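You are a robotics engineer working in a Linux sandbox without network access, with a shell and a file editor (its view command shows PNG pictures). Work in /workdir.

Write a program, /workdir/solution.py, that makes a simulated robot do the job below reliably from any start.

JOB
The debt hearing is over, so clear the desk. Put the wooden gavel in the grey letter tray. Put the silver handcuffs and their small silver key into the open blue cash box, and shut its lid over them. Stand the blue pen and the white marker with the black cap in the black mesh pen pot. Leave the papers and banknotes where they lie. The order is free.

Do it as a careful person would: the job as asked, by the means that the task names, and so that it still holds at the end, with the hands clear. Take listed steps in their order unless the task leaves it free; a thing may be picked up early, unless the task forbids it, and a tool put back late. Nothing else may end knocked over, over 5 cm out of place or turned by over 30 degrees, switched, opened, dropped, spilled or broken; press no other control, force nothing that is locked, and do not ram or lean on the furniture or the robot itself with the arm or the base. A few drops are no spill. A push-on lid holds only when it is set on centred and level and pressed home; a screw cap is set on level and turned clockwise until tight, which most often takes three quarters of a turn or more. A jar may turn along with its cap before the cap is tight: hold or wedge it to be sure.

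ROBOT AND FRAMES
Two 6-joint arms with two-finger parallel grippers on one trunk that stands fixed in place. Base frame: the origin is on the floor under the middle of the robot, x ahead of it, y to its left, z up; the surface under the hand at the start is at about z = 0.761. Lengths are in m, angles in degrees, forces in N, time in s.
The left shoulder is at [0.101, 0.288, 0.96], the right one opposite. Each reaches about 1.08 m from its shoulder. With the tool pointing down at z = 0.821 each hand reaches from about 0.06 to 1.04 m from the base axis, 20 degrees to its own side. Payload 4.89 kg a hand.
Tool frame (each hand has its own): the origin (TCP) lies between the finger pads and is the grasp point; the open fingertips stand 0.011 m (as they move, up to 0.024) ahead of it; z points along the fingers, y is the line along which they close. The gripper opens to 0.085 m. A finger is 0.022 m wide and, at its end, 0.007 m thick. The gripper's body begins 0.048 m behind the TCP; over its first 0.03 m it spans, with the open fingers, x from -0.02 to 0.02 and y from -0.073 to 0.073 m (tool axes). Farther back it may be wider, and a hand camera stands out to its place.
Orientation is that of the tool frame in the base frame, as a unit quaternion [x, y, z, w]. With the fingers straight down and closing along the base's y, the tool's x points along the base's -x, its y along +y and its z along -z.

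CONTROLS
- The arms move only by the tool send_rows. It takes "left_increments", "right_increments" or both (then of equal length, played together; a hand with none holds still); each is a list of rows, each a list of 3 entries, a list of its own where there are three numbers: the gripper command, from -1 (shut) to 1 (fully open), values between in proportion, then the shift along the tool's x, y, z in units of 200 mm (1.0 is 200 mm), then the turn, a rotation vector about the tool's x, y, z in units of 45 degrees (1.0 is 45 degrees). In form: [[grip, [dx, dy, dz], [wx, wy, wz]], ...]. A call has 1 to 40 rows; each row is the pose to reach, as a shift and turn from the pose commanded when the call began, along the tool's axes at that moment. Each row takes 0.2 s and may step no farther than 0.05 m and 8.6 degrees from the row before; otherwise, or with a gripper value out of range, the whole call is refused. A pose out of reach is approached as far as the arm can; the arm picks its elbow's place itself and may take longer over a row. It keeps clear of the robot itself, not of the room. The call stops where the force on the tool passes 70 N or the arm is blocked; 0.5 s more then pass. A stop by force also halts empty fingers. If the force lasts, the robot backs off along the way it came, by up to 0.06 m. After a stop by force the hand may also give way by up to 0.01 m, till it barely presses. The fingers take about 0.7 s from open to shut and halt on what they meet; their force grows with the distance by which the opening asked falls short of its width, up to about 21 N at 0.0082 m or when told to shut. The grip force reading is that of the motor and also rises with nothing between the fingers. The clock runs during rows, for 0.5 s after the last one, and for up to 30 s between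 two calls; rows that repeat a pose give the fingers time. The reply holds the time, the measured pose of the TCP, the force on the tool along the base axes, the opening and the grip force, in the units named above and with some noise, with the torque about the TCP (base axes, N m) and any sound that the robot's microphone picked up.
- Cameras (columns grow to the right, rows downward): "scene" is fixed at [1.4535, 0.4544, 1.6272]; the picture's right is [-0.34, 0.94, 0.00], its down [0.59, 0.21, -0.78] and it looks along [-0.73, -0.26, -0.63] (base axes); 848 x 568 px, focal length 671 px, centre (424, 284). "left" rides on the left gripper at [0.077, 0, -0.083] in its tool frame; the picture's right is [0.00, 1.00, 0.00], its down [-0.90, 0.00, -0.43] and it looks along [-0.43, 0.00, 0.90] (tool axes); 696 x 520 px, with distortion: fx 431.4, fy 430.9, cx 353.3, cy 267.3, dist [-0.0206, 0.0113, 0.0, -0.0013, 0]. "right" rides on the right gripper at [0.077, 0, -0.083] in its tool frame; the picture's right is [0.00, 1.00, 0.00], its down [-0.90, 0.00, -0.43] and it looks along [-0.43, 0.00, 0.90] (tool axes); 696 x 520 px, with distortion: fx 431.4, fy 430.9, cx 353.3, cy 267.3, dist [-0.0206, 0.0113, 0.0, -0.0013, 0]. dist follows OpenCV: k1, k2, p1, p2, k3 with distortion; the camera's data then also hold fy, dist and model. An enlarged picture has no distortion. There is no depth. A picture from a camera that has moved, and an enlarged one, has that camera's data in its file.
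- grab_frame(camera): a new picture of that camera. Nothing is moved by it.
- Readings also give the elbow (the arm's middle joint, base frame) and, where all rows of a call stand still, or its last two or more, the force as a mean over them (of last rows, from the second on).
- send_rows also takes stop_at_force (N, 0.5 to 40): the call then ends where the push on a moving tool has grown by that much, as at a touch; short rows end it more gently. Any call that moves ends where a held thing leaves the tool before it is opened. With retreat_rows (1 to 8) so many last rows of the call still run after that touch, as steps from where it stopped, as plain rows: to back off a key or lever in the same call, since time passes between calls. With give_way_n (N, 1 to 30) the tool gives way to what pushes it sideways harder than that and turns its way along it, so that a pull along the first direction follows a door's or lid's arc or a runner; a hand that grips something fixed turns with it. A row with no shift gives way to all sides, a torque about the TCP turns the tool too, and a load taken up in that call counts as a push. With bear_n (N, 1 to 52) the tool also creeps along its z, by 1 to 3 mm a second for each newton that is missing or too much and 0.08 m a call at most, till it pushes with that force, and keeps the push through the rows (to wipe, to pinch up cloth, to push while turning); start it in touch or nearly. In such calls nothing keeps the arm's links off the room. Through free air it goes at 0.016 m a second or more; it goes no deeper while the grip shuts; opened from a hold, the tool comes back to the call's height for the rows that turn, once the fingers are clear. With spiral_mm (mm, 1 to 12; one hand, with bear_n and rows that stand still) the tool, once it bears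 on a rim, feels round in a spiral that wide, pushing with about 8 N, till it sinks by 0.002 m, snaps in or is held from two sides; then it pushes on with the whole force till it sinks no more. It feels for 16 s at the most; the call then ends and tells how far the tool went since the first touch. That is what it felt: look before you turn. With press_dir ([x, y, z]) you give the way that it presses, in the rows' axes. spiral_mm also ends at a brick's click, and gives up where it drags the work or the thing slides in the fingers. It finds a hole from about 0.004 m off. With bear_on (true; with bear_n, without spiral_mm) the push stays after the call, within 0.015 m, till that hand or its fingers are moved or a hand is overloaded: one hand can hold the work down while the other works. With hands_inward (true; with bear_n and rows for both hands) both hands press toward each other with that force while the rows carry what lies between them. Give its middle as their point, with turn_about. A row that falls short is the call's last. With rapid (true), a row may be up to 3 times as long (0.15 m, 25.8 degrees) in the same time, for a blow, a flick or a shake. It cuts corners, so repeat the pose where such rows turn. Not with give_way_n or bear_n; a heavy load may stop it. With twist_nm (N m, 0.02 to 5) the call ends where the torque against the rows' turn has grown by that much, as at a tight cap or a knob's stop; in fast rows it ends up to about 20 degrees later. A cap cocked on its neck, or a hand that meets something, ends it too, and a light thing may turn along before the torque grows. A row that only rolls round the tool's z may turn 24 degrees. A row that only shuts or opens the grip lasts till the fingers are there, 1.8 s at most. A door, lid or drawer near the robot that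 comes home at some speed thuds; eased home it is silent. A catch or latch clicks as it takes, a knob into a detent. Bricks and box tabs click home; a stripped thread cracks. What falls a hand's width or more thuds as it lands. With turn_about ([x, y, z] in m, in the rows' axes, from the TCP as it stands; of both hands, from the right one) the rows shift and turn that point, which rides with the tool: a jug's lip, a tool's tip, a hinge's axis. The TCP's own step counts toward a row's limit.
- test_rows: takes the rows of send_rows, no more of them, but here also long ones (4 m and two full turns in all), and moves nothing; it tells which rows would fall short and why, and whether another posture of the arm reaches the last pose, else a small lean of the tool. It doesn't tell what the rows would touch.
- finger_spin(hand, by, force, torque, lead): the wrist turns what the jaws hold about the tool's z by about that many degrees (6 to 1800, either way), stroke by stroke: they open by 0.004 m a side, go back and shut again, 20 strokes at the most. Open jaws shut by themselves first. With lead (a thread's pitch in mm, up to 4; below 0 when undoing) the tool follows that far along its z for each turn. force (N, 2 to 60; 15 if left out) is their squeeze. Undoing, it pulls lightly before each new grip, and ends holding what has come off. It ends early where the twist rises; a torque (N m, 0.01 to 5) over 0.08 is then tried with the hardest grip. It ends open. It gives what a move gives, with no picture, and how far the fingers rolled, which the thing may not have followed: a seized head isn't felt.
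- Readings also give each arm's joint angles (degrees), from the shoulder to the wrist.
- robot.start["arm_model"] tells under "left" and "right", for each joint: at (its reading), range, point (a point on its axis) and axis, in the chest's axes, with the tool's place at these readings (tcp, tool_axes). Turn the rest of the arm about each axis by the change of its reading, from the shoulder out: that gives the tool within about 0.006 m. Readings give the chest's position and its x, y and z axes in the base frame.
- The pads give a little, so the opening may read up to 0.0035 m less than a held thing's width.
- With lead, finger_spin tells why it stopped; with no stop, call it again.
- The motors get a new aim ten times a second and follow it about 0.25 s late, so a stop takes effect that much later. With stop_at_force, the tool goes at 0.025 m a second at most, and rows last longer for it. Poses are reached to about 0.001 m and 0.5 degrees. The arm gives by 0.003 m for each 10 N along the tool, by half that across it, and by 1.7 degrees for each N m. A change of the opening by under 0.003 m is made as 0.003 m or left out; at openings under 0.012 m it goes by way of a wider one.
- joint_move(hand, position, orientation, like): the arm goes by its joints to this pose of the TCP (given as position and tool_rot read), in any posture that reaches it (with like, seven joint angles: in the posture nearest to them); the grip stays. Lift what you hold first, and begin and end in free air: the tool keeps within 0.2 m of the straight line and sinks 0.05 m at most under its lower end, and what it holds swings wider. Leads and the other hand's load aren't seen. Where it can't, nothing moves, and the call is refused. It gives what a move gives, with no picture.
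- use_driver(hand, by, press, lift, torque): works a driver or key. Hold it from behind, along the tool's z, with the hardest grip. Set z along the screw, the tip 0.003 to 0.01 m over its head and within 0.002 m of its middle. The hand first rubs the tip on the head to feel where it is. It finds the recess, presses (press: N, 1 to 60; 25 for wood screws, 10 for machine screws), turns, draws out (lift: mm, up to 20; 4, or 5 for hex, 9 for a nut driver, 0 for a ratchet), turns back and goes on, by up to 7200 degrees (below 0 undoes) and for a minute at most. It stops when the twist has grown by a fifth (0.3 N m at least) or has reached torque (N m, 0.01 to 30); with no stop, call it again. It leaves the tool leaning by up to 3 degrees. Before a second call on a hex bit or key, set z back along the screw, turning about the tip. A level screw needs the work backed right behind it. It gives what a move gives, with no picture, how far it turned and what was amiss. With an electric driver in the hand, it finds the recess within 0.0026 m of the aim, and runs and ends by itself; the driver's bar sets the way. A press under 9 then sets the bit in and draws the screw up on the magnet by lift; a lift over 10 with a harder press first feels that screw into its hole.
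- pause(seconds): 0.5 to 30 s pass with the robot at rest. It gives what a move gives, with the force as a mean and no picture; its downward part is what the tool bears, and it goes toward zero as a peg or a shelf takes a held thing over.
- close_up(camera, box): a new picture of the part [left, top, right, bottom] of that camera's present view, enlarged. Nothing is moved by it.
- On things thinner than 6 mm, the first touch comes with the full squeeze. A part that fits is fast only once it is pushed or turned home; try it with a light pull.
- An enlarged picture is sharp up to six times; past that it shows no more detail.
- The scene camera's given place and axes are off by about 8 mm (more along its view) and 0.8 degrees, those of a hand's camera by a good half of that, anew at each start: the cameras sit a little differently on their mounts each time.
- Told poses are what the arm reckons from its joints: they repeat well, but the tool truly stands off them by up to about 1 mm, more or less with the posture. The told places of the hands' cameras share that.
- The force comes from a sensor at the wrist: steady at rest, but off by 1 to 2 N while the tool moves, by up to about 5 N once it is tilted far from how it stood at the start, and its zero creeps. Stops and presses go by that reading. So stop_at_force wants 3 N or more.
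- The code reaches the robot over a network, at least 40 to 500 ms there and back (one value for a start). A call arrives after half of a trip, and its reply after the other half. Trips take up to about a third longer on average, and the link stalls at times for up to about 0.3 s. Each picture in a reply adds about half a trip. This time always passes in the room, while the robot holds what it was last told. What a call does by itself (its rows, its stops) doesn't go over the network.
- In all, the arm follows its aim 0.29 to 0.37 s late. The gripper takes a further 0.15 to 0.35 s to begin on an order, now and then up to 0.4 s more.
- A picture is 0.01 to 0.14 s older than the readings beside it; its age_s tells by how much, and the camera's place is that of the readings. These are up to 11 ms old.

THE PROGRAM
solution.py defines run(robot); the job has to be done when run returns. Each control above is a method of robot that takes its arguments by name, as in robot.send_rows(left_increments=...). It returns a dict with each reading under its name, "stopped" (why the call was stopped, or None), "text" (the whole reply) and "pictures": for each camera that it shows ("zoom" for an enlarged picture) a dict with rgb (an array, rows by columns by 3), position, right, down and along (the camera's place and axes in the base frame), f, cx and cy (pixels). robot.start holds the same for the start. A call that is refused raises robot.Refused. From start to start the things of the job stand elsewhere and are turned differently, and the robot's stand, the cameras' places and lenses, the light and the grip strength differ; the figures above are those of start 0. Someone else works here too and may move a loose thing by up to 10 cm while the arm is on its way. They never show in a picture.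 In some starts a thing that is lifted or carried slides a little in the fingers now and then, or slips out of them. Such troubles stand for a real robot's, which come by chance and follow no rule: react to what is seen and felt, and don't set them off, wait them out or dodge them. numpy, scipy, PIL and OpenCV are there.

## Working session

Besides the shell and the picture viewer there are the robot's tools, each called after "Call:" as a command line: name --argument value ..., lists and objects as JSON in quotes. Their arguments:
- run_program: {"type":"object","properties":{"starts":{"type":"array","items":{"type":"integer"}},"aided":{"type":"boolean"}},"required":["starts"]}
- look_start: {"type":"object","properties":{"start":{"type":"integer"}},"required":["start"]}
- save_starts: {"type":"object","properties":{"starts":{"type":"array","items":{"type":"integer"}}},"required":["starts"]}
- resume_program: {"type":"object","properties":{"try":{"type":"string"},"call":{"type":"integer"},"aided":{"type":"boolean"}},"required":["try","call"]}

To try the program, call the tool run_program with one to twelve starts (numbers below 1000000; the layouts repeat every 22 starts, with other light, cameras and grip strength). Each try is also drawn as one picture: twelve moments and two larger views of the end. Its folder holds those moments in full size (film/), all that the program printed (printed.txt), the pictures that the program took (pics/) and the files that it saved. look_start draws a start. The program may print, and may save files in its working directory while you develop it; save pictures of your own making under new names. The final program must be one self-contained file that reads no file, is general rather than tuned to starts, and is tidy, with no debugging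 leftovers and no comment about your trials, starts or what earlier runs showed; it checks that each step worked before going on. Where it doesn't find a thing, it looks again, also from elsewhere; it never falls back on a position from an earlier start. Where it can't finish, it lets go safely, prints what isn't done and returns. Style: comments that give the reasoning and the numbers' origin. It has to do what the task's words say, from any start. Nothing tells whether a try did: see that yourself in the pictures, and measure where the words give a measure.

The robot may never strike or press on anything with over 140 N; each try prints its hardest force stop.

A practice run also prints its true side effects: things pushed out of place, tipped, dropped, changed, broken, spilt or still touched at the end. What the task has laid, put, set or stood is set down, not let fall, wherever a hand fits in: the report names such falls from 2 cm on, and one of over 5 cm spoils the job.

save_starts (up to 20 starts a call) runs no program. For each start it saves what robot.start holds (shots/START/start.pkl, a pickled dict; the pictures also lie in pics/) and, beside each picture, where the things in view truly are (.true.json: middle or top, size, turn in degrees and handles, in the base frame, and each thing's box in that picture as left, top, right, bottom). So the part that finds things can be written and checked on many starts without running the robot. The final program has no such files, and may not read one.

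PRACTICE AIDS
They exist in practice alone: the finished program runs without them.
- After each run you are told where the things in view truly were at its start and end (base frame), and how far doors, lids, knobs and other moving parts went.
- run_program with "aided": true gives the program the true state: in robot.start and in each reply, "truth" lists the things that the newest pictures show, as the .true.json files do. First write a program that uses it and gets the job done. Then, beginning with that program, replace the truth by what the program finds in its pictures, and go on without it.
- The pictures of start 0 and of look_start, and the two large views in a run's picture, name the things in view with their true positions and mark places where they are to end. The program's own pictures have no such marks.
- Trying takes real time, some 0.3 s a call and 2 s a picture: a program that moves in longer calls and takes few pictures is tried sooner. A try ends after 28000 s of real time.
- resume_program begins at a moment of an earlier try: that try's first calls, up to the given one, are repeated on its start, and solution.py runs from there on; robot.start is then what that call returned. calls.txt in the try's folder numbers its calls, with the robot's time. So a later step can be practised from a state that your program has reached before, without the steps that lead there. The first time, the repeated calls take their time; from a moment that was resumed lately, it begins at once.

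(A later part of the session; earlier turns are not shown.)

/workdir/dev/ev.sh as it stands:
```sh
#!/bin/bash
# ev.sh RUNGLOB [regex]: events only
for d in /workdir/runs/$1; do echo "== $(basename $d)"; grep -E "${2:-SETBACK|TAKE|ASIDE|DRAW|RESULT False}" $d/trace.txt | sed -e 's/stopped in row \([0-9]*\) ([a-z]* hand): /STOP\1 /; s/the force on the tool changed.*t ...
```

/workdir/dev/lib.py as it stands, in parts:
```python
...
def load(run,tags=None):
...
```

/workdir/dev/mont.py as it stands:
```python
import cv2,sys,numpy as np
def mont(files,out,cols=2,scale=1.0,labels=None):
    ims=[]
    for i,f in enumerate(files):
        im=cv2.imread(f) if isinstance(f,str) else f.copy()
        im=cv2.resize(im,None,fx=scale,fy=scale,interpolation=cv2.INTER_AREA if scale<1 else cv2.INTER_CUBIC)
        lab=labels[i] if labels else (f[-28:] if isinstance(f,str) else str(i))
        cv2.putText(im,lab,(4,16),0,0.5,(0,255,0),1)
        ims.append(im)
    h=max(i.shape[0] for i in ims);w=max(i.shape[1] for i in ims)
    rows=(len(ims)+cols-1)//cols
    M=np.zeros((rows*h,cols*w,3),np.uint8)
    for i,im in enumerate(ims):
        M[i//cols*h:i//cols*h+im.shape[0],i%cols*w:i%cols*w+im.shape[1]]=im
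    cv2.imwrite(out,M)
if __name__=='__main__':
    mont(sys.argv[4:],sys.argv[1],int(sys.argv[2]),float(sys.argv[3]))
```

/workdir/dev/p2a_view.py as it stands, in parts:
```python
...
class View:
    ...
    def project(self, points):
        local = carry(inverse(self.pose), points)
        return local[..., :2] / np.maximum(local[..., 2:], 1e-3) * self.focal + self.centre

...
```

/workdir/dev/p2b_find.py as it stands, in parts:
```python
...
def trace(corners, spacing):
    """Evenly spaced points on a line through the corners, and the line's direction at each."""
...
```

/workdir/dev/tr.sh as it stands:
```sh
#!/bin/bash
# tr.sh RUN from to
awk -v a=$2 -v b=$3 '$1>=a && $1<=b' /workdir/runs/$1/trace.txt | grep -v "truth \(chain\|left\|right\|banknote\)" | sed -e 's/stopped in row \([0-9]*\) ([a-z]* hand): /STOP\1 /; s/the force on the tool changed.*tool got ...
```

Call:
run_program --starts '[0,2,5,6]' --aided true

```text
start 0: the program ran to its end; ended at 572 s after 294 calls; force stops 0; side effects: none; picture: runs/015_start0/film.png
truly, at the start (base frame, m): gavel middle [1.002, 0.091, 0.785], turned -110.0 degrees; tray top [0.517, -0.279, 0.765], turned -65.0 degrees; handcuffs middle [0.886, 0.166, 0.766], turned -87.0 degrees; cash box middle [0.452, 0.425, 0.787], turned 22.0 degrees; handcuff key middle [0.383, 0.26, 0.763], turned 111.0 degrees; cash box lid middle [0.404, 0.545, 0.895], turned to 105.0 degrees (shut 0.0, open 105.0); pen middle [0.803, -0.243, 0.766], turned -2.0 degrees; pen pot middle [0.647, -0.028, 0.81], turned -139.0 degrees; marker pen middle [0.803, -0.182, 0.77], turned 13.0 degrees; letter tray middle [0.517, -0.279, 0.793], turned -65.0 degrees
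truly, at the end (base frame, m): gavel middle [0.516, -0.279, 0.789], turned 178.0 degrees; tray top [0.517, -0.279, 0.765], turned -65.0 degrees; cash box middle [0.452, 0.425, 0.787], turned 22.0 degrees; cash box lid middle [0.453, 0.423, 0.838], turned to 0.6 degrees (shut 0.0, open 105.0); pen middle [0.643, -0.012, 0.824], turned 148.0 degrees; pen pot middle [0.643, -0.024, 0.81], turned -138.0 degrees; marker pen middle [0.636, -0.025, 0.827], turned 144.0 degrees
truly, parts that move: cash box lid turns from 0 (shut) to 105 (open) degrees: 105 at the start, 0.2 to 105 on the way, 0.6 at the end; chain link turns from 0 (shut) to 100 (open) degrees: 2.7 at the start, 2.7 to 2.7 on the way, 2.7 at the end; chain link turns from 0 (shut) to 100 (open) degrees: -2 at the start, -2 to -2 on the way, -2 at the end; chain swivel turns from 0 (shut) to 180 (open) degrees: -5.5 at the start, -181.3 to 19.8 on the way, -181.3 at the end; chain link turns from 0 (shut) to 100 (open) degrees: 1.8 at the start, 1.8 to 1.9 on the way, 1.9 at the end; right cuff turns from 0 (shut) to 180 (open) degrees: -1 at the start, -1 to 314.4 on the way, 250.6 at the end; left cuff bow turns from 0 (shut) to 110 (open) degrees: 0 at the start, -5.8 to 0 on the way, -5.8 at the end; chain swivel turns from 0 (shut) to 180 (open) degrees: -5.5 at the start, -5.5 to -5.5 on the way, -5.5 at the end
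handcuffs: stopped in row 6 (left hand): the held thing left the tool; the commanded pose is now the measured one
handcuffs: stopped in row 6 (left hand): the held thing left the tool; the commanded pose is now the measured one
handcuffs: stopped in row 27 (left hand): the held thing left the tool; the commanded pose is now the measured one
undone [] t 572.2 calls 294

start 2: the program ran to its end; ended at 536 s after 264 calls; force stops 0; side effects: none; picture: runs/015_start2/film.png
truly, at the start (base frame, m): gavel middle [0.958, 0.049, 0.789], turned -115.0 degrees; tray top [0.355, -0.27, 0.769], turned -172.0 degrees; handcuffs middle [0.849, 0.133, 0.769], turned -92.0 degrees; cash box middle [0.571, 0.358, 0.791], turned 82.0 degrees; handcuff key middle [0.353, 0.239, 0.766], turned 92.0 degrees; cash box lid middle [0.443, 0.376, 0.899], turned to 105.0 degrees (shut 0.0, open 105.0); pen middle [0.727, -0.254, 0.77], turned 171.0 degrees; pen pot middle [0.336, -0.021, 0.814], turned 0.0 degrees; marker pen middle [0.76, -0.174, 0.774], turned -170.0 degrees; highlighter middle [0.79, 0.383, 0.773], turned -17.0 degrees; calculator middle [0.844, 0.491, 0.775], turned -100.0 degrees; ruler middle [0.715, 0.695, 0.766], turned -91.0 degrees
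truly, at the end (base frame, m): gavel middle [0.353, -0.273, 0.792], turned -110.0 degrees; tray top [0.355, -0.27, 0.769], turned -172.0 degrees; cash box middle [0.572, 0.358, 0.791], turned 82.0 degrees; cash box lid middle [0.574, 0.357, 0.841], turned to -0.0 degrees (shut 0.0, open 105.0); pen middle [0.333, -0.045, 0.837], turned -73.0 degrees; pen pot middle [0.336, -0.021, 0.814], turned 0.0 degrees; marker pen middle [0.336, -0.026, 0.836], turned -95.0 degrees
truly, parts that move: cash box lid turns from 0 (shut) to 105 (open) degrees: 105 at the start, -0 to 105 on the way, -0 at the end; chain swivel turns from 0 (shut) to 180 (open) degrees: -5.5 at the start, -5.5 to 236.3 on the way, 221.9 at the end; left release lever slides from 0 (shut) to 3 (open) mm: -0 at the start, -0 to -0 on the way, -0 at the end; chain link turns from 0 (shut) to 100 (open) degrees: 2.7 at the start, 2.7 to 2.7 on the way, 2.7 at the end; chain link turns from 0 (shut) to 100 (open) degrees: -2 at the start, -2 to -2 on the way, -2 at the end; chain link turns from 0 (shut) to 100 (open) degrees: 1.8 at the start, 1.8 to 1.8 on the way, 1.8 at the end; left cuff bow turns from 0 (shut) to 110 (open) degrees: 0 at the start, -0.4 to 0 on the way, 0 at the end; right cuff turns from 0 (shut) to 180 (open) degrees: -1 at the start, -1 to 143.1 on the way, 130.1 at the end
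undone [] t 536.1 calls 264

start 5: the program ran to its end; ended at 645 s after 327 calls; force stops 0; side effects: none; picture: runs/015_start5/film.png
truly, at the start (base frame, m): gavel middle [0.956, 0.015, 0.787], turned -108.0 degrees; tray top [0.485, -0.366, 0.767], turned -33.0 degrees; handcuffs middle [0.839, 0.086, 0.767], turned -85.0 degrees; cash box middle [0.542, 0.39, 0.789], turned 98.0 degrees; handcuff key middle [0.356, 0.054, 0.764], turned 100.0 degrees; cash box lid middle [0.413, 0.372, 0.897], turned to 105.0 degrees (shut 0.0, open 105.0); pen middle [0.796, -0.322, 0.768], turned -23.0 degrees; pen pot middle [0.464, 0.169, 0.812], turned 16.0 degrees; marker pen middle [0.748, -0.22, 0.772], turned -22.0 degrees; letter tray middle [0.485, -0.366, 0.795], turned -33.0 degrees
truly, at the end (base frame, m): gavel middle [0.487, -0.364, 0.79], turned -151.0 degrees; tray top [0.485, -0.366, 0.767], turned -33.0 degrees; cash box middle [0.542, 0.39, 0.789], turned 98.0 degrees; cash box lid middle [0.544, 0.39, 0.839], turned to -0.0 degrees (shut 0.0, open 105.0); pen middle [0.486, 0.185, 0.826], turned -2.0 degrees; pen pot middle [0.478, 0.175, 0.812], turned 16.0 degrees; marker pen middle [0.458, 0.168, 0.834], turned 12.0 degrees
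truly, parts that move: cash box lid turns from 0 (shut) to 105 (open) degrees: 105 at the start, -0 to 105 on the way, -0 at the end; chain swivel turns from 0 (shut) to 180 (open) degrees: -5.5 at the start, -5.5 to 150.8 on the way, 119 at the end; left cuff bow turns from 0 (shut) to 110 (open) degrees: 0 at the start, 0 to 0 on the way, 0 at the end; chain link turns from 0 (shut) to 100 (open) degrees: 2.7 at the start, -15.2 to 2.7 on the way, -13.9 at the end; left release lever slides from 0 (shut) to 3 (open) mm: -0 at the start, -0 to -0 on the way, -0 at the end; chain link turns from 0 (shut) to 100 (open) degrees: 1.8 at the start, 1.8 to 1.8 on the way, 1.8 at the end; chain link turns from 0 (shut) to 100 (open) degrees: -2 at the start, -2 to -2 on the way, -2 at the end; right cuff bow turns from 0 (shut) to 110 (open) degrees: 0 at the start, 0 to 0 on the way, -0 at the end
handcuffs: stopped in row 2 (left hand): the held thing left the tool; the commanded pose is now the measured one
undone [] t 645.2 calls 327

start 6: the program ran to its end; ended at 706 s after 349 calls; force stops 0; side effects: none; picture: runs/015_start6/film.png
truly, at the start (base frame, m): gavel middle [0.948, 0.048, 0.793], turned -112.0 degrees; tray top [0.502, -0.27, 0.773], turned 7.0 degrees; handcuffs middle [0.835, 0.126, 0.773], turned -89.0 degrees; cash box middle [0.374, 0.5, 0.795], turned -108.0 degrees; handcuff key middle [0.381, 0.123, 0.77], turned 89.0 degrees; cash box lid middle [0.498, 0.46, 0.903], turned to 105.0 degrees (shut 0.0, open 105.0); pen middle [0.766, -0.277, 0.774], turned -27.0 degrees; pen pot middle [0.532, 0.257, 0.818], turned 128.0 degrees; marker pen middle [0.881, -0.165, 0.778], turned 11.0 degrees
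truly, at the end (base frame, m): gavel middle [0.501, -0.272, 0.796], turned -112.0 degrees; tray top [0.502, -0.27, 0.773], turned 7.0 degrees; cash box middle [0.374, 0.501, 0.795], turned -108.0 degrees; cash box lid middle [0.372, 0.501, 0.845], turned to -0.0 degrees (shut 0.0, open 105.0); pen middle [0.535, 0.274, 0.832], turned -165.0 degrees; pen pot middle [0.533, 0.259, 0.818], turned 128.0 degrees; marker pen middle [0.549, 0.259, 0.839], turned -174.0 degrees
truly, parts that move: cash box lid turns from 0 (shut) to 105 (open) degrees: 105 at the start, -0 to 105 on the way, -0 at the end; left release lever slides from 0 (shut) to 3 (open) mm: -0 at the start, -0 to -0 on the way, -0 at the end; chain swivel turns from 0 (shut) to 180 (open) degrees: -5.5 at the start, -111.8 to -5.5 on the way, -111.5 at the end; chain link turns from 0 (shut) to 100 (open) degrees: 2.7 at the start, 2.7 to 2.7 on the way, 2.7 at the end; chain link turns from 0 (shut) to 100 (open) degrees: -2 at the start, -2 to -2 on the way, -2 at the end; left cuff bow turns from 0 (shut) to 110 (open) degrees: 0 at the start, 0 to 0 on the way, 0 at the end; chain link turns from 0 (shut) to 100 (open) degrees: 1.8 at the start, 1.8 to 1.9 on the way, 1.9 at the end; right cuff turns from 0 (shut) to 180 (open) degrees: -1 at the start, -1 to 95.7 on the way, 95.7 at the end
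pen: the fingers stand 0.0000 m apart, so they do not hold it properly
marker: stopped in row 5 (right hand): the held thing left the tool; the commanded pose is now the measured one
undone [] t 706.4 calls 349
```

```bash
cd /workdir/dev && ./ev.sh '015_*' 'SETBACK|TAKE|ASIDE|DRAW|RESULT False|SET |STANDING|SCORE [a-z]* [lr]'
```

```text
== 015_start0
44 gavel TAKE gavel left (1.003 0.093 y-110 s1.17 f0) lean 28 [-0.034 -0.006  0.039] z 0.7993
49 gavel SCORE gavel l 0.88
56 gavel SET [ 0.5521 -0.2738  0.8033] lean 28
77 key TAKE key right (0.383 0.259 y111 s1.40 f0) lean 24 [-0.01   0.     0.027] z 0.7875
85 key SCORE key r 1.36
94 key SET [0.4143 0.3667 0.7915] lean 24
116 handcuffs TAKE handcuffs left (0.892 0.175 y-124 s1.05 f2) lean 12 [ 0.001 -0.021  0.026] z 0.7869
121 handcuffs SCORE handcuffs l 1.17
129 handcuffs SETBACK STOP6 the held thing left the tool clear_away/put/go/move
139 handcuffs TAKE handcuffs left (0.948 0.135 y5 s1.15 f1) lean 12 [0.003 0.028 0.026] z 0.7869
144 handcuffs SCORE handcuffs l 1.05
152 handcuffs SETBACK STOP6 the held thing left the tool clear_away/put/go/move
161 handcuffs TAKE handcuffs left (0.910 0.214 y-35 s1.07 f3) lean 12 [0.001 0.021 0.026] z 0.7869
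167 handcuffs SCORE handcuffs l 1.43
176 handcuffs SET [0.4064 0.3771 0.7909] lean 12
178 handcuffs SETBACK STOP27 the held thing left the tool clear_away/put/set_down/set_down/feel
218 pen STANDING pen (0.623 -0.045 y163 s0.08 f0) [0.803 -0.243 0.766]
227 pen TAKE pen right (0.803 -0.241 y-2 s1.38 f0) lean 15 [ 0.041 -0.     0.027] z 0.7871
232 pen SCORE pen r 1.27
241 pen SET [ 0.6497 -0.0287  0.8775] lean 57
252 pen STANDING pen (0.641 -0.019 y128 s2.94 f0) [0.645 -0.022 0.823]
258 marker STANDING marker (0.627 -0.048 y-74 s3.29 f0) [0.803 -0.182 0.77]
264 marker TAKE marker right (0.802 -0.182 y13 s1.35 f0) lean 15 [ 0.037 -0.     0.027] z 0.7871
269 marker SCORE marker r 1.15
280 marker SET [ 0.6479 -0.0272  0.8696] lean 57
291 marker STANDING marker (0.648 -0.032 y-54 s1.77 f0) [0.636 -0.025 0.827]
== 015_start2
44 gavel TAKE gavel left (0.960 0.052 y-115 s1.17 f0) lean 28 [-0.034 -0.006  0.039] z 0.8033
49 gavel SCORE gavel l 1.13
56 gavel SET [ 0.3604 -0.2354  0.8073] lean 28
73 key TAKE key right (0.354 0.239 y92 s1.45 f0) lean 24 [-0.01   0.     0.027] z 0.7915
82 key SCORE key r 1.38
91 key SET [0.5818 0.2743 0.7955] lean 24
113 handcuffs TAKE handcuffs left (0.855 0.143 y-126 s1.10 f2) lean 12 [ 0.001 -0.021  0.026] z 0.7909
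118 handcuffs SCORE handcuffs l 1.15
128 handcuffs SET [0.6017 0.4268 0.7949] lean 12
188 pen STANDING pen (0.313 -0.009 y153 s0.00 f0) [0.727 -0.254 0.77]
197 pen TAKE pen right (0.731 -0.256 y171 s1.34 f0) lean 28 [ 0.047 -0.     0.027] z 0.7914
202 pen SCORE pen r 1.16
211 pen SET [ 0.3352 -0.0084  0.8883] lean 54
222 pen STANDING pen (0.330 -0.045 y-105 s4.01 f0) [0.33 -0.041 0.835]
228 marker STANDING marker (0.318 -0.038 y-63 s1.99 f0) [0.76 -0.174 0.774]
234 marker TAKE marker right (0.763 -0.175 y-171 s1.30 f0) lean 28 [ 0.043 -0.     0.027] z 0.7914
239 marker SCORE marker r 1.33
250 marker SET [ 0.3376 -0.0132  0.8808] lean 54
261 marker STANDING marker (0.332 -0.040 y-100 s2.67 f0) [0.336 -0.026 0.836]
== 015_start5
44 gavel TAKE gavel left (0.956 0.016 y-108 s1.17 f0) lean 30 [-0.069 -0.006  0.042] z 0.8042
49 gavel SCORE gavel l 0.85
56 gavel SET [ 0.5444 -0.3253  0.8082] lean 30
94 key TAKE key right (0.356 0.055 y101 s1.42 f0) lean 22 [-0.004  0.     0.027] z 0.7887
99 key SCORE key r 1.28
109 key SET [0.5719 0.328  0.7927] lean 22
140 handcuffs TAKE handcuffs left (0.869 -0.011 y-165 s1.22 f0) lean 12 [ 0.    -0.028  0.026] z 0.7881
145 handcuffs SCORE handcuffs l 1.11
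153 handcuffs SETBACK STOP2 the held thing left the tool clear_away/put/go/move
186 handcuffs TAKE handcuffs left (0.909 0.127 y-169 s1.10 f0) lean 12 [ 0.    -0.028  0.026] z 0.7881
191 handcuffs SCORE handcuffs l 0.83
201 handcuffs SET [0.557  0.4308 0.7921] lean 12
241 pen STANDING pen (0.486 0.193 y74 s0.59 f0) [0.796 -0.322 0.768]
249 pen TAKE pen right (0.796 -0.321 y-23 s1.39 f0) lean 28 [ 0.047 -0.     0.027] z 0.7886
254 pen SCORE pen r 1.25
263 pen SET [0.4646 0.1699 0.8846] lean 44
274 pen STANDING pen (0.440 0.170 y178 s2.50 f0) [0.47 0.171 0.825]
280 marker STANDING marker (0.446 0.154 y125 s2.16 f0) [0.748 -0.22 0.772]
286 marker TAKE marker left (0.748 -0.218 y-25 s1.19 f0) lean 28 [-0.043  0.     0.027] z 0.7886
293 marker SCORE marker l 0.92
304 marker SET [0.4724 0.1667 0.878 ] lean 54
309 marker SET [0.4619 0.1693 0.8767] lean 44
314 marker SET [0.4723 0.1713 0.878 ] lean 54
325 marker STANDING marker (0.453 0.167 y-155 s3.08 f0) [0.458 0.168 0.834]
== 015_start6
44 gavel TAKE gavel left (0.949 0.050 y-112 s1.16 f0) lean 30 [-0.069 -0.006  0.042] z 0.8123
49 gavel SCORE gavel l 0.76
56 gavel SET [ 0.5215 -0.2024  0.8163] lean 30
100 key TAKE key left (0.381 0.122 y88 s1.16 f0) lean 24 [-0.01  -0.     0.027] z 0.7969
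108 key SCORE key l 1.44
117 key SET [0.3446 0.4446 0.8009] lean 24
137 handcuffs TAKE handcuffs left (0.839 0.135 y-124 s1.15 f2) lean 0 [ 0.004 -0.021  0.024] z 0.7945
142 handcuffs SCORE handcuffs l 1.16
152 handcuffs SET [0.4101 0.5577 0.7985] lean 0
159 handcuffs SET [0.4061 0.5476 0.7985] lean 0
202 pen STANDING pen (0.553 0.270 y53 s0.05 f0) [0.766 -0.277 0.774]
210 pen TAKE pen right (0.763 -0.275 y-27 s1.36 f0) lean 28 [ 0.047 -0.     0.027] z 0.7968
215 pen SCORE pen r 1.25
220 pen SETBACK the fingers stand 0.0000 m apart so they do not hold it properly clear_away/take/take/check_held
229 pen STANDING pen (0.535 0.230 y178 s0.09 f0) [0.777 -0.197 0.774]
240 pen TAKE pen right (0.778 -0.198 y-27 s1.24 f0) lean 28 [-0.047 -0.     0.027] z 0.7968
245 pen SCORE pen r 1.3
255 pen SET [0.532  0.2574 0.8928] lean 44
267 pen STANDING pen (0.552 0.271 y-13 s4.68 f0) [0.534 0.266 0.831]
273 marker STANDING marker (0.525 0.226 y-125 s1.87 f0) [0.881 -0.165 0.778]
284 marker TAKE marker right (0.880 -0.165 y11 s1.15 f0) lean 28 [-0.043  0.     0.027] z 0.7968
289 marker SCORE marker r 0.79
297 marker SETBACK STOP5 the held thing left the tool clear_away/take/take/move
306 marker STANDING marker (0.546 0.259 y9 s2.69 f0) [0.869 -0.161 0.778]
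314 marker TAKE marker right (0.869 -0.162 y8 s1.09 f0) lean 28 [-0.043  0.     0.027] z 0.7968
330 marker SET [0.5253 0.2553 0.8862] lean 54
347 marker STANDING marker (0.556 0.258 y12 s2.98 f0) [0.549 0.259 0.839]
```

View /workdir/runs/015_start0/film.png

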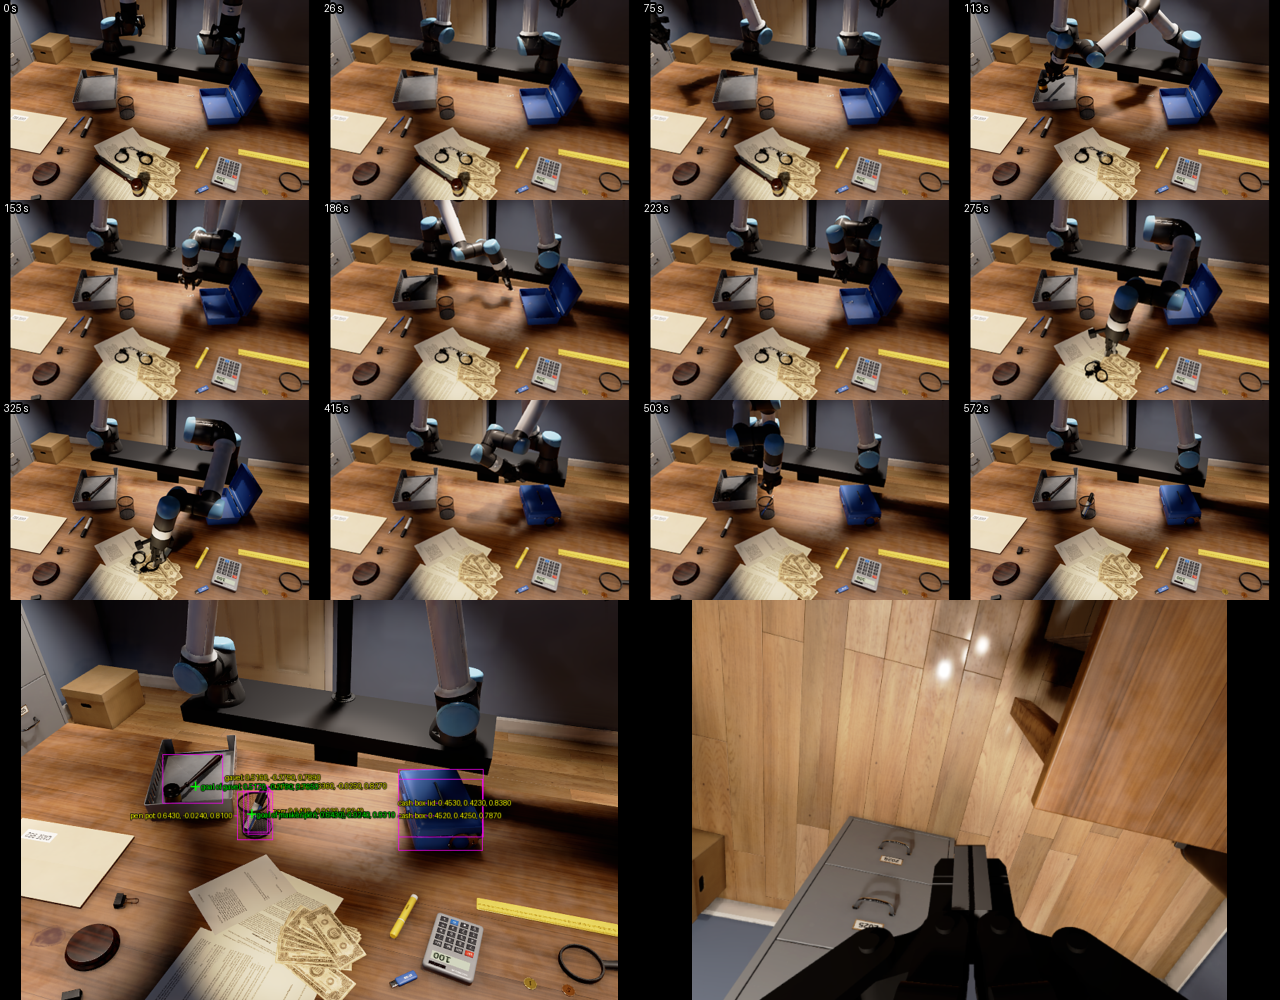

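```bash
cd /workdir/dev && ./tr.sh 015_start0 116 131 | grep -v FIND; echo ...; ./tr.sh 015_start0 145 153 | grep -v FIND; echo ...; ./tr.sh 015_start0 168 200
```

```text
116 handcuffs TAKE handcuffs left (0.892 0.175 y-124 s1.05 f2) lean 12 [ 0.001 -0.021  0.026] z 0.7869
117 handcuffs l t239 [0.8753 0.1203 0.892] w 0.0248 F [-1.1 0.6 0.2]   
119 handcuffs l t243 [0.8745 0.1858 0.8323] w 0.0248 F [0.0 0.2 0.2]   
120 handcuffs SCORE cash box s 0.98
120 handcuffs SCORE letter tray s 1.33
120 handcuffs SCORE pen pot s 1.6
121 handcuffs SCORE handcuffs l 1.17
122 handcuffs l t245 [0.8733 0.1856 0.8219] w 0.0248 F [-0.2 0.5 0.3]   
123 handcuffs l t247 [0.8733 0.1857 0.7914] w 0.0248 F [0.1 0.4 0.5] 4.0  
124 handcuffs l t249 [0.8737 0.186 0.7882] w 0.0248 F [-0.4 0.1 1.2] 4.0 STOP6 touch 
125 handcuffs l t250 [0.8738 0.1859 0.7884] w 0.0248 F [-0.1 0.0 1.3]   
126 handcuffs l t252 [0.8739 0.186 0.7886] w 0.01 F [0.5 -0.2 0.5]   
126 handcuffs   truth handcuffs [0.89 0.166 0.765] -85.0 1 
127 handcuffs l t260 [0.9157 0.1293 0.9657] w 0.0084 F [-0.3 0.4 -1.4]   
127 handcuffs   truth handcuffs [0.94 0.135 0.931] -27.0 40 
129 handcuffs l t262 [0.9055 0.1401 1.0062] w 0.0 F [-0.2 0.1 0.1]  STOP6 the held thing left the tool thud
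129 handcuffs   truth handcuffs [0.961 0.18 0.766] -160.0 179 
129 handcuffs SETBACK STOP6 the held thing left the tool clear_away/put/go/move
130 handcuffs l t264 [0.8959 0.1436 1.0662] w 0.0 F [-0.3 0.7 0.3]   
...
145 handcuffs l t285 [0.9485 0.1631 0.8223] w 0.0248 F [-0.6 0.0 0.4]   
146 handcuffs l t287 [0.9486 0.1632 0.7935] w 0.0248 F [-1.3 0.5 4.0] 4.0  
147 handcuffs l t288 [0.9489 0.1631 0.7936] w 0.0248 F [-1.2 0.3 1.6] 4.0 STOP4 touch 
148 handcuffs l t289 [0.9488 0.1631 0.7937] w 0.0248 F [-0.8 0.4 1.3]   
149 handcuffs l t291 [0.9487 0.1634 0.7942] w 0.0128 F [-0.5 0.6 1.1]   
150 handcuffs l t297 [0.9386 0.2407 0.9808] w 0.0096 F [-0.9 0.3 -1.0]   
150 handcuffs   truth handcuffs [0.975 0.213 0.804] 102.0 112 
152 handcuffs l t300 [0.9348 0.2411 1.0209] w 0.0 F [-1.2 0.4 0.5]  STOP6 the held thing left the tool 
152 handcuffs   truth handcuffs [0.92 0.204 0.766] -71.0 179 
152 handcuffs SETBACK STOP6 the held thing left the tool clear_away/put/go/move
...
168 handcuffs l t327 [0.9233 0.2309 0.8213] w 0.0248 F [-0.7 0.5 0.5]   
169 handcuffs l t329 [0.9236 0.2309 0.7925] w 0.0248 F [-0.6 0.6 0.3] 4.0  
170 handcuffs l t331 [0.9239 0.2309 0.7882] w 0.0248 F [-0.8 0.7 2.0] 4.0 STOP6 touch 
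171 handcuffs l t332 [0.9238 0.2309 0.7883] w 0.0248 F [-0.4 0.4 0.8]   
172 handcuffs l t334 [0.9239 0.2309 0.7893] w 0.01 F [-0.1 0.4 0.7]   
173 handcuffs l t340 [0.8281 0.2074 0.9657] w 0.0084 F [-0.5 0.6 -1.3]   
173 handcuffs   truth handcuffs [0.807 0.19 0.931] -111.0 124 
175 handcuffs l t347 [0.6398 0.3301 1.007] w 0.0084 F [1.2 -0.4 -2.5]   
175 handcuffs   truth handcuffs [0.641 0.358 0.971] 118.0 118 
176 handcuffs SCORE cash box s 1.11
176 handcuffs FIND cash box s 1 (0.416 0.418 y22 s1.11 f0) (0.481 0.443 y22 s0.80 f0) true [0.452 0.425 0.787] 22.0 0.1s
176 handcuffs SCORE letter tray s 1.33
176 handcuffs FIND letter tray s 1 (0.503 -0.281 y26 s1.33 f0) (0.450 -0.307 y-154 s1.03 f0) true [0.517 -0.279 0.793] -65.0 0.2s
176 handcuffs SCORE pen pot s 1.6
176 handcuffs FIND pen pot s 1 (0.625 -0.032 y-16 s1.60 f0) (0.625 -0.033 y17 s1.60 f0) true [0.647 -0.028 0.81] -139.0 0.1s
176 handcuffs SET [0.4064 0.3771 0.7909] lean 12
177 handcuffs l t356 [0.5902 0.4519 0.9479] w 0.0084 F [0.6 -0.5 -1.0] 6.0  
177 handcuffs   truth handcuffs [0.591 0.479 0.912] 118.0 118 
178 handcuffs l t362 [0.5196 0.4225 0.8672] w 0.0 F [0.7 -0.1 0.1] 6.0 STOP27 the held thing left the tool 
178 handcuffs   truth handcuffs [0.539 0.451 0.77] 121.0 3 
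178 handcuffs SETBACK STOP27 the held thing left the tool clear_away/put/set_down/set_down/feel
179 handcuffs l t364 [0.5191 0.4224 0.9273] w 0.0 F [0.5 0.0 -0.1]   
181 handcuffs l t366 [0.5722 0.4221 0.8838] w 0.0 F [0.7 -0.2 -0.2]   
184 handcuffs l t370 [0.5453 0.3212 0.9287] w 0.0 F [0.1 -0.6 0.1]   
185 handcuffs FIND handcuffs l 2 (0.393 0.345 y125 s0.55 f0) (0.585 0.416 y108 s0.53 f1) (0.390 0.347 y68 s0.53 f2) (0.393 0.345 y74 s0.52 f
187 handcuffs l t376 [0.5857 0.5076 0.9269] w 0.0 F [0.5 0.2 -0.4]   
188 handcuffs FIND handcuffs l 2 (0.541 0.441 y78 s0.75 f2) (0.537 0.438 y86 s0.62 f0) (0.532 0.436 y173 s0.62 f3) (0.535 0.439 y-155 s0.61 
190 handcuffs l t380 [0.4933 0.4672 1.0409] w 0.0 F [-0.3 1.0 0.0]   
191 handcuffs FIND handcuffs l 2 (0.540 0.442 y83 s1.01 f2) (0.543 0.443 y96 s0.79 f3) (0.538 0.439 y51 s0.74 f0) (0.537 0.439 y-166 s0.72 f
191 handcuffs RESULT True
193 lid l t383 [0.4293 0.4715 1.0994] w 0.0 F [-0.1 0.6 -0.2]   
196 lid l t387 [0.3412 0.3301 1.0696] w 0.0 F [-0.9 0.1 0.6]   
197 lid FIND cash box l 2 (0.451 0.424 y21 s1.23 f0) (0.429 0.601 y-177 s0.81 f0) true [0.452 0.425 0.787] 22.0 0.2s
198 lid l t390 [0.3411 0.3302 1.069] w 0.0704 F [-0.7 0.0 0.6]   
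200 lid l t394 [0.3577 0.554 1.0192] w 0.0704 F [-0.1 0.6 0.5]   
```

```bash
cd /workdir/dev && ./tr.sh 015_start5 146 186 | grep -v " [lr] t[0-9]* .* w 0.0 F" ; echo; ./tr.sh 015_start2 119 140 ; echo; ./tr.sh 015_start6 143 172
```

```text
146 handcuffs l t291 [0.8617 0.0164 0.8229] w 0.0249 F [0.1 0.6 0.4]   
147 handcuffs l t294 [0.8618 0.0161 0.794] w 0.0249 F [-0.2 0.4 0.3] 4.0  
148 handcuffs l t296 [0.8617 0.0161 0.7884] w 0.0249 F [-0.2 0.3 1.4] 4.0 STOP7 touch 
149 handcuffs l t296 [0.8614 0.017 0.7891] w 0.0249 F [0.3 0.2 0.4]   
150 handcuffs l t298 [0.8613 0.0169 0.789] w 0.0123 F [0.2 0.5 0.4]   
151 handcuffs l t305 [0.9 0.1643 0.9826] w 0.0103 F [0.0 0.7 -2.3]   
151 handcuffs   truth handcuffs [0.858 0.138 0.825] 2.0 86 
152 handcuffs   truth handcuffs [0.853 0.122 0.824] 12.0 94 
153 handcuffs   truth handcuffs [0.87 0.107 0.767] -32.0 1 
153 handcuffs SETBACK STOP2 the held thing left the tool clear_away/put/go/move
160 handcuffs FIND handcuffs l 2 (0.908 0.124 y-159 s0.90 f0) (0.907 0.123 y176 s0.89 f0) (0.910 0.128 y100 s0.89 f3) (0.907 0.126 y72 s0.83
164 handcuffs FIND handcuffs l 2 (0.908 0.128 y-165 s0.97 f0) (0.907 0.130 y82 s0.88 f2) (0.908 0.133 y97 s0.87 f3) (0.910 0.130 y158 s0.85 
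167 handcuffs FIND handcuffs l 2 (0.908 0.129 y-159 s0.97 f0) (0.909 0.129 y98 s0.91 f3) (0.913 0.128 y58 s0.85 f2) (0.909 0.130 y158 s0.82 
173 handcuffs FIND handcuffs l 2 (0.854 0.117 y-1 s0.80 f1) (0.914 0.123 y-168 s0.79 f0) (1.054 0.411 y71 s0.75 f2) (1.055 0.412 y126 s0.73 
179 handcuffs FIND handcuffs l 2 (0.907 0.127 y79 s0.93 f2) (0.910 0.129 y102 s0.91 f3) (0.908 0.127 y-159 s0.87 f0) (0.904 0.124 y173 s0.81
183 handcuffs FIND handcuffs l 2 (0.908 0.126 y-169 s0.92 f0) (0.911 0.129 y100 s0.88 f3) (0.908 0.127 y75 s0.85 f2) (0.899 0.128 y178 s0.76
186 handcuffs FIND handcuffs l 2 (0.909 0.127 y-169 s1.10 f0) (0.912 0.127 y63 s1.00 f2) (0.909 0.128 y154 s0.97 f1) (0.912 0.129 y101 s0.94
186 handcuffs TAKE handcuffs left (0.909 0.127 y-169 s1.10 f0) lean 12 [ 0.    -0.028  0.026] z 0.7881

119 handcuffs l t237 [0.8375 0.1537 0.826] w 0.0248 F [0.0 0.5 0.6]   
120 handcuffs l t240 [0.8374 0.1548 0.7956] w 0.0248 F [0.1 0.1 0.2] 4.0  
121 handcuffs l t242 [0.8375 0.1547 0.7924] w 0.0248 F [-0.2 0.5 1.0] 4.0 STOP6 touch 
122 handcuffs l t242 [0.8374 0.1547 0.7924] w 0.0248 F [0.1 0.3 0.5]   
123 handcuffs l t244 [0.8375 0.1547 0.7926] w 0.0099 F [0.5 0.3 0.9]   
124 handcuffs l t253 [0.8722 0.0955 0.97] w 0.0085 F [0.0 1.0 -2.8]   
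124 handcuffs   truth handcuffs [0.898 0.095 0.94] -37.0 19 
126 handcuffs l t261 [0.7504 0.2077 1.0112] w 0.0085 F [0.9 -0.5 -2.8]   
126 handcuffs   truth handcuffs [0.731 0.193 0.98] 177.0 25 
127 handcuffs l t263 [0.739 0.2195 1.0106] w 0.0085 F [1.0 -0.5 -2.2]   
127 handcuffs   truth handcuffs [0.715 0.21 0.98] 164.0 23 
128 handcuffs SCORE cash box s 0.95
128 handcuffs FIND cash box s 1 (0.578 0.353 y82 s0.95 f0) (0.539 0.402 y166 s0.69 f0) true [0.571 0.358 0.791] 82.0 0.1s
128 handcuffs SCORE letter tray s 1.4
128 handcuffs FIND letter tray s 1 (0.361 -0.274 y-82 s1.40 f0) (0.347 -0.189 y97 s0.79 f0) true [0.355 -0.27 0.797] -172.0 0.1s
128 handcuffs SCORE pen pot s 1.48
128 handcuffs FIND pen pot s 1 (0.341 -0.024 y-131 s1.47 f0) (0.342 -0.025 y152 s1.47 f0) true [0.336 -0.021 0.814] 0.0 0.0s
128 handcuffs SET [0.6017 0.4268 0.7949] lean 12
129 handcuffs l t272 [0.6099 0.2334 0.9506] w 0.0085 F [0.4 -0.5 -0.6] 6.0  
129 handcuffs   truth handcuffs [0.586 0.224 0.92] 164.0 25 
130 handcuffs l t281 [0.6099 0.3682 0.8439] w 0.0085 F [0.3 -1.2 -0.4] 6.0  
130 handcuffs   truth handcuffs [0.586 0.358 0.813] 164.0 25 
130 handcuffs   truth handcuff key [0.576 0.31 0.77] 87.0 1 
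131 handcuffs l t286 [0.6023 0.4267 0.8043] w 0.0085 F [2.1 -1.4 3.8] 6.0  
131 handcuffs   truth handcuffs [0.577 0.419 0.778] 161.0 9 
131 handcuffs   truth handcuff key [0.549 0.379 0.771] 87.0 3 
132 handcuffs l t287 [0.6024 0.427 0.8007] w 0.0085 F [1.6 -0.4 0.2] 3.0 STOP5 touch 
133 handcuffs l t289 [0.6023 0.4269 0.8008] w 0.0224 F [1.5 -0.4 -0.4]   
134 handcuffs l t291 [0.6054 0.4231 0.8701] w 0.0224 F [1.0 -0.9 -0.6]   
136 handcuffs l t293 [0.6087 0.3726 0.8886] w 0.0224 F [0.6 0.1 -0.2]   
137 handcuffs l t295 [0.6087 0.3726 0.8885] w 0.0 F [0.5 0.1 -0.2]   
140 handcuffs l t299 [0.6042 0.3244 0.859] w 0.0 F [0.5 -1.3 0.7]   

143 handcuffs l t270 [0.8203 0.1435 0.829] w 0.0248 F [0.3 0.0 0.4]   
144 handcuffs l t272 [0.8202 0.1437 0.7997] w 0.0248 F [-0.2 0.2 -0.3] 4.0  
145 handcuffs l t274 [0.8204 0.1437 0.7946] w 0.0248 F [0.0 0.3 1.1] 4.0 STOP7 touch 
146 handcuffs l t275 [0.8203 0.1437 0.7947] w 0.0248 F [0.1 0.3 0.4]   
147 handcuffs l t277 [0.82 0.1438 0.7951] w 0.0099 F [0.4 0.4 0.3]   
148 handcuffs l t286 [0.861 0.0858 0.9733] w 0.0099 F [0.1 -0.2 -3.1]   
148 handcuffs   truth handcuffs [0.885 0.084 0.95] -46.0 4 
150 handcuffs l t295 [0.3471 0.2348 1.0521] w 0.0099 F [0.4 0.2 -2.6]   
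150 handcuffs   truth handcuffs [0.328 0.249 1.029] 102.0 4 
151 handcuffs l t297 [0.3251 0.2714 1.0142] w 0.0099 F [0.2 0.3 -2.1]   
151 handcuffs   truth handcuffs [0.304 0.282 0.991] 112.0 4 
152 handcuffs SCORE cash box s 0.92
152 handcuffs FIND cash box s 1 (0.395 0.503 y-110 s0.92 f0) (0.384 0.406 y-95 s0.65 f0) true [0.374 0.5 0.795] -108.0 0.1s
152 handcuffs SCORE letter tray s 1.35
152 handcuffs FIND letter tray s 1 (0.516 -0.252 y96 s1.35 f0) (0.524 -0.330 y-84 s0.73 f0) true [0.502 -0.27 0.801] 7.0 0.1s
152 handcuffs SCORE pen pot s 1.33
152 handcuffs FIND pen pot s 1 (0.551 0.267 y89 s1.33 f0) (0.552 0.268 y-85 s1.33 f0) true [0.532 0.257 0.818] 128.0 0.0s
152 handcuffs SET [0.4101 0.5577 0.7985] lean 0
153 handcuffs l t306 [0.3605 0.3897 0.9438] w 0.0099 F [0.0 -0.3 -1.3] 6.0  
153 handcuffs   truth handcuffs [0.339 0.4 0.921] 112.0 4 
154 handcuffs l t315 [0.4009 0.5255 0.8356] w 0.0099 F [0.0 -0.7 -1.4] 6.0  
154 handcuffs   truth handcuffs [0.38 0.537 0.812] 111.0 4 
154 handcuffs   truth handcuff key [0.338 0.452 0.774] -140.0 1 
155 handcuffs l t318 [0.4095 0.5558 0.8226] w 0.0099 F [0.1 -2.9 -2.1] 6.0 STOP10 touch 
155 handcuffs   truth handcuffs [0.388 0.566 0.799] 112.0 4 
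155 handcuffs   truth handcuff key [0.346 0.481 0.774] -145.0 1 
156 handcuffs l t323 [0.4094 0.5578 1.0145] w 0.0099 F [0.2 0.1 -2.9]   
156 handcuffs   truth handcuffs [0.388 0.568 0.991] 112.0 4 
156 handcuffs   truth handcuff key [0.383 0.598 0.774] -68.0 2 
158 handcuffs l t328 [0.2956 0.277 1.0147] w 0.0099 F [0.2 0.0 -2.4]   
158 handcuffs   truth handcuffs [0.283 0.297 0.991] 82.0 4 
159 handcuffs SCORE cash box s 0.9
159 handcuffs FIND cash box s 1 (0.397 0.511 y-108 s0.90 f0) (0.384 0.467 y-109 s0.67 f0) true [0.374 0.501 0.795] -108.0 0.1s
159 handcuffs SCORE letter tray s 1.35
159 handcuffs FIND letter tray s 1 (0.516 -0.252 y96 s1.35 f0) (0.524 -0.330 y-84 s0.74 f0) true [0.502 -0.27 0.801] 7.0 0.2s
159 handcuffs SCORE pen pot s 1.34
159 handcuffs FIND pen pot s 1 (0.551 0.267 y52 s1.34 f0) (0.551 0.267 y-14 s1.34 f0) true [0.532 0.257 0.818] 128.0 0.0s
159 handcuffs SET [0.4061 0.5476 0.7985] lean 0
160 handcuffs l t338 [0.3306 0.396 0.943] w 0.0099 F [0.0 -0.4 -1.0] 6.0  
160 handcuffs   truth handcuffs [0.318 0.416 0.92] 82.0 4 
161 handcuffs l t347 [0.3919 0.5232 0.8354] w 0.0099 F [0.6 -0.7 -1.3] 6.0  
161 handcuffs   truth handcuffs [0.379 0.543 0.812] 81.0 4 
162 handcuffs l t349 [0.4064 0.5471 0.8058] w 0.0099 F [0.1 -0.4 -1.3] 6.0  
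162 handcuffs   truth handcuffs [0.393 0.567 0.782] 82.0 4 
163 handcuffs l t351 [0.4066 0.5474 0.8045] w 0.0099 F [0.7 -0.2 0.0] 3.0 STOP4 touch 
164 handcuffs l t352 [0.4066 0.5473 0.8044] w 0.0239 F [0.5 -0.3 -0.3]   
165 handcuffs l t355 [0.4062 0.5472 0.8745] w 0.0239 F [0.3 0.1 -0.8]   
167 handcuffs l t359 [0.3444 0.5864 0.9605] w 0.0239 F [0.5 -0.6 -0.4]   
168 handcuffs l t360 [0.3444 0.5864 0.9605] w 0.0 F [0.3 -0.5 -0.2]   
171 handcuffs l t364 [0.3891 0.5713 0.9035] w 0.0 F [0.2 -0.3 -0.2]   
172 handcuffs FIND handcuffs l 2 (0.374 0.496 y56 s1.08 f0) (0.375 0.497 y-171 s0.97 f1) (0.373 0.498 y119 s0.86 f2) (0.372 0.494 y151 s0.75
```

```bash
cd /workdir/dev && sed -i 's/| grep -v "truth/| grep -v "\\(SCORE\\|FIND\\) [a-z ]* s " | grep -v "truth/' tr.sh && cat tr.sh && ./tr.sh 015_start5 263 268; ./tr.sh 015_start5 303 320 ; echo; ./tr.sh 015_start0 241 245;  ./tr.sh 015_start0 280 285; echo; ./tr.sh 015_start0 201 212
```

```text
#!/bin/bash
# tr.sh RUN from to
awk -v a=$2 -v b=$3 '$1>=a && $1<=b' /workdir/runs/$1/trace.txt | grep -v "\(SCORE\|FIND\) [a-z ]* s " | grep -v "truth \(chain\|left\|right\|banknote\)" | sed -e 's/stopped in row \([0-9]*\) ([a-z]* hand): /STOP\1 /; s/the force on the tool changed.*tool got/touch/; s/; the commanded pose is now the measured one//; s/, / /g' | cut -c1-140
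263 pen SET [0.4646 0.1699 0.8846] lean 44
264 pen r t529 [0.4651 0.1698 0.8931] w 0.0092 F [2.3 -0.4 2.9] 3.0  
264 pen   truth pen [0.472 0.171 0.841] 11.0 72 
265 pen r t531 [0.4653 0.17 0.886] w 0.0092 F [2.7 -0.2 3.0] 3.0 STOP7 touch 
265 pen   truth pen [0.472 0.171 0.835] 11.0 72 
266 pen r t532 [0.4651 0.1699 0.886] w 0.0231 F [2.4 -0.3 2.9]   
266 pen   truth pen [0.47 0.171 0.825] 13.0 55 
267 pen r t535 [0.4477 0.1659 0.9488] w 0.0231 F [2.3 0.4 2.9]   
303 marker l t597 [0.4649 0.1666 1.0141] w 0.0167 F [-0.9 -0.6 1.0]   
303 marker   truth marker pen [0.454 0.168 0.967] -11.0 82 
304 marker SET [0.4724 0.1667 0.878 ] lean 54
305 marker l t603 [0.4693 0.1676 0.9227] w 0.0167 F [-1.1 -0.2 1.4] 3.0 STOP21 touch 
305 marker   truth pen [0.485 0.181 0.825] 4.0 64 
305 marker   truth pen pot [0.478 0.175 0.812] 16.0 0 
305 marker   truth marker pen [0.459 0.169 0.876] -12.0 82 
306 marker l t606 [0.4696 0.1676 1.0128] w 0.0167 F [-0.8 -0.1 0.6]   
306 marker   truth marker pen [0.459 0.17 0.966] -12.0 82 
308 marker l t608 [0.4471 0.1732 1.0102] w 0.0167 F [-0.3 0.0 0.8]   
308 marker   truth marker pen [0.444 0.173 0.962] -13.0 72 
309 marker SET [0.4619 0.1693 0.8767] lean 44
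310 marker l t613 [0.4556 0.1707 0.9213] w 0.0167 F [-0.4 0.0 0.7] 3.0 STOP21 touch 
310 marker   truth marker pen [0.453 0.17 0.873] -13.0 72 
311 marker l t616 [0.456 0.1706 1.0115] w 0.0167 F [-0.6 0.2 0.3]   
311 marker   truth marker pen [0.454 0.17 0.963] -13.0 72 
313 marker l t618 [0.4662 0.1689 1.0117] w 0.0167 F [-1.1 0.1 0.6]   
313 marker   truth marker pen [0.456 0.165 0.965] 16.0 82 
314 marker SET [0.4723 0.1713 0.878 ] lean 54
315 marker l t625 [0.4722 0.1722 0.8865] w 0.0167 F [-0.6 -0.1 0.7] 3.0  
315 marker   truth marker pen [0.462 0.168 0.84] 17.0 82 
316 marker l t627 [0.4718 0.1723 0.8814] w 0.0167 F [-1.0 -0.2 2.0] 3.0 STOP6 touch 
316 marker   truth marker pen [0.462 0.168 0.834] 17.0 82 
317 marker l t628 [0.4718 0.1723 0.8814] w 0.0308 F [-0.8 0.1 1.2]   
317 marker   truth marker pen [0.458 0.168 0.834] 12.0 78 
318 marker l t631 [0.4916 0.1778 0.9409] w 0.0308 F [-1.3 0.1 0.9]   
320 marker l t634 [0.5689 0.0815 1.0167] w 0.0308 F [-0.3 0.3 0.2]   

241 pen SET [ 0.6497 -0.0287  0.8775] lean 57
242 pen r t482 [0.6493 -0.0285 0.8858] w 0.0092 F [1.6 -0.9 0.4] 3.0  
242 pen   truth pen [0.645 -0.022 0.841] 134.0 72 
242 pen   truth binder clip [0.964 -0.203 0.769] 23.0 0 
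243 pen r t485 [0.6495 -0.0286 0.8772] w 0.0092 F [1.4 -0.8 0.4] 3.0 STOP8 touch 
243 pen   truth pen [0.645 -0.022 0.833] 134.0 71 
244 pen r t486 [0.6495 -0.0285 0.8773] w 0.0236 F [1.7 -0.7 0.5]   
244 pen   truth pen [0.645 -0.022 0.823] 133.0 59 
245 pen r t489 [0.6636 -0.0442 0.9361] w 0.0236 F [1.6 -1.4 0.1]   
280 marker SET [ 0.6479 -0.0272  0.8696] lean 57
281 marker r t547 [0.6476 -0.0287 0.8777] w 0.02 F [1.5 -0.7 0.2] 3.0  
281 marker   truth pen [0.644 -0.012 0.824] 146.0 56 
281 marker   truth pen pot [0.644 -0.024 0.81] -138.0 0 
281 marker   truth marker pen [0.645 -0.025 0.838] 134.0 70 
281 marker   truth binder clip [0.964 -0.203 0.769] 23.0 0 
282 marker r t549 [0.6476 -0.0275 0.8708] w 0.02 F [1.4 -1.4 1.4] 3.0 STOP7 touch 
282 marker   truth marker pen [0.645 -0.024 0.831] 133.0 70 
283 marker r t550 [0.6476 -0.0275 0.8708] w 0.034 F [1.5 -1.2 0.7]   
283 marker   truth marker pen [0.636 -0.025 0.827] 144.0 60 
284 marker r t553 [0.6617 -0.0436 0.9291] w 0.034 F [1.4 -0.7 0.0]   

202 lid l t397 [0.3618 0.5412 0.9715] w 0.0704 F [-0.5 0.7 0.4] 4.0  
203 lid l t406 [0.4355 0.3491 0.8785] w 0.0708 F [1.0 -2.0 -1.4]   
203 lid   truth handcuffs [0.537 0.456 0.769] 126.0 2 
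203 lid   truth cash box lid [0.451 0.428 0.854] None None 10.9
204 lid l t407 [0.4377 0.3474 0.8684] w 0.0708 F [-0.1 -3.3 -1.2]   
204 lid   truth cash box lid [0.452 0.426 0.849] None None 7.5
205 lid l t410 [0.4489 0.32 0.8685] w 0.0704 F [0.8 -1.7 0.2]   click
205 lid   truth cash box lid [0.453 0.423 0.838] None None 0.6
206 lid l t413 [0.4482 0.3194 0.9379] w 0.0704 F [0.9 -1.6 0.0]   
207 lid l t415 [0.4483 0.3191 0.9382] w 0.0 F [1.1 -1.9 0.0]   
209 lid l t418 [0.474 0.3664 0.8976] w 0.0 F [-0.2 -0.4 0.3]   
210 lid l t422 [0.4737 0.3659 0.8679] w 0.0 F [0.1 0.4 2.1] 4.0 STOP15 touch 
211 lid l t423 [0.4738 0.3658 0.8678] w 0.0 F [-0.1 0.6 2.9] 10 STOP6 touch 
212 lid l t425 [0.4735 0.3651 0.9173] w 0.0 F [-0.1 0.1 -0.1]   
212 lid RESULT True
```

```bash
cd /workdir/dev && cat > t_pot.py <<'EOF'
from lib import *
ims=[];lab=[]
for run in sorted(glob.glob('/workdir/runs/'+sys.argv[1])):
    ns=[int(l.split()[0]) for l in open(run+'/trace.txt') if 'STANDING marker' in l]
    ns=[ns[0],ns[-1]]
    L,z=load(run,['marker']); L=[l for l in L if 'view' in l]
    for n in ns:
        for l in [l for l in L if l['n']<=n][-2:]:
            c=l['view'].project(np.array(l['truth']['pen pot']['centre'])+[0,0,.03]).astype(int)
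            ims.append(cv2.getRectSubPix(l['view'].rgb[...,::-1].copy(),(260,260),tuple(map(float,c)))); lab.append(run[-7:]+' %d'%l['n'])
mont(ims,'/workdir/dev/m1.png',4,1,lab)
EOF
python t_pot.py '015_*'
```

```text
(no output)
```

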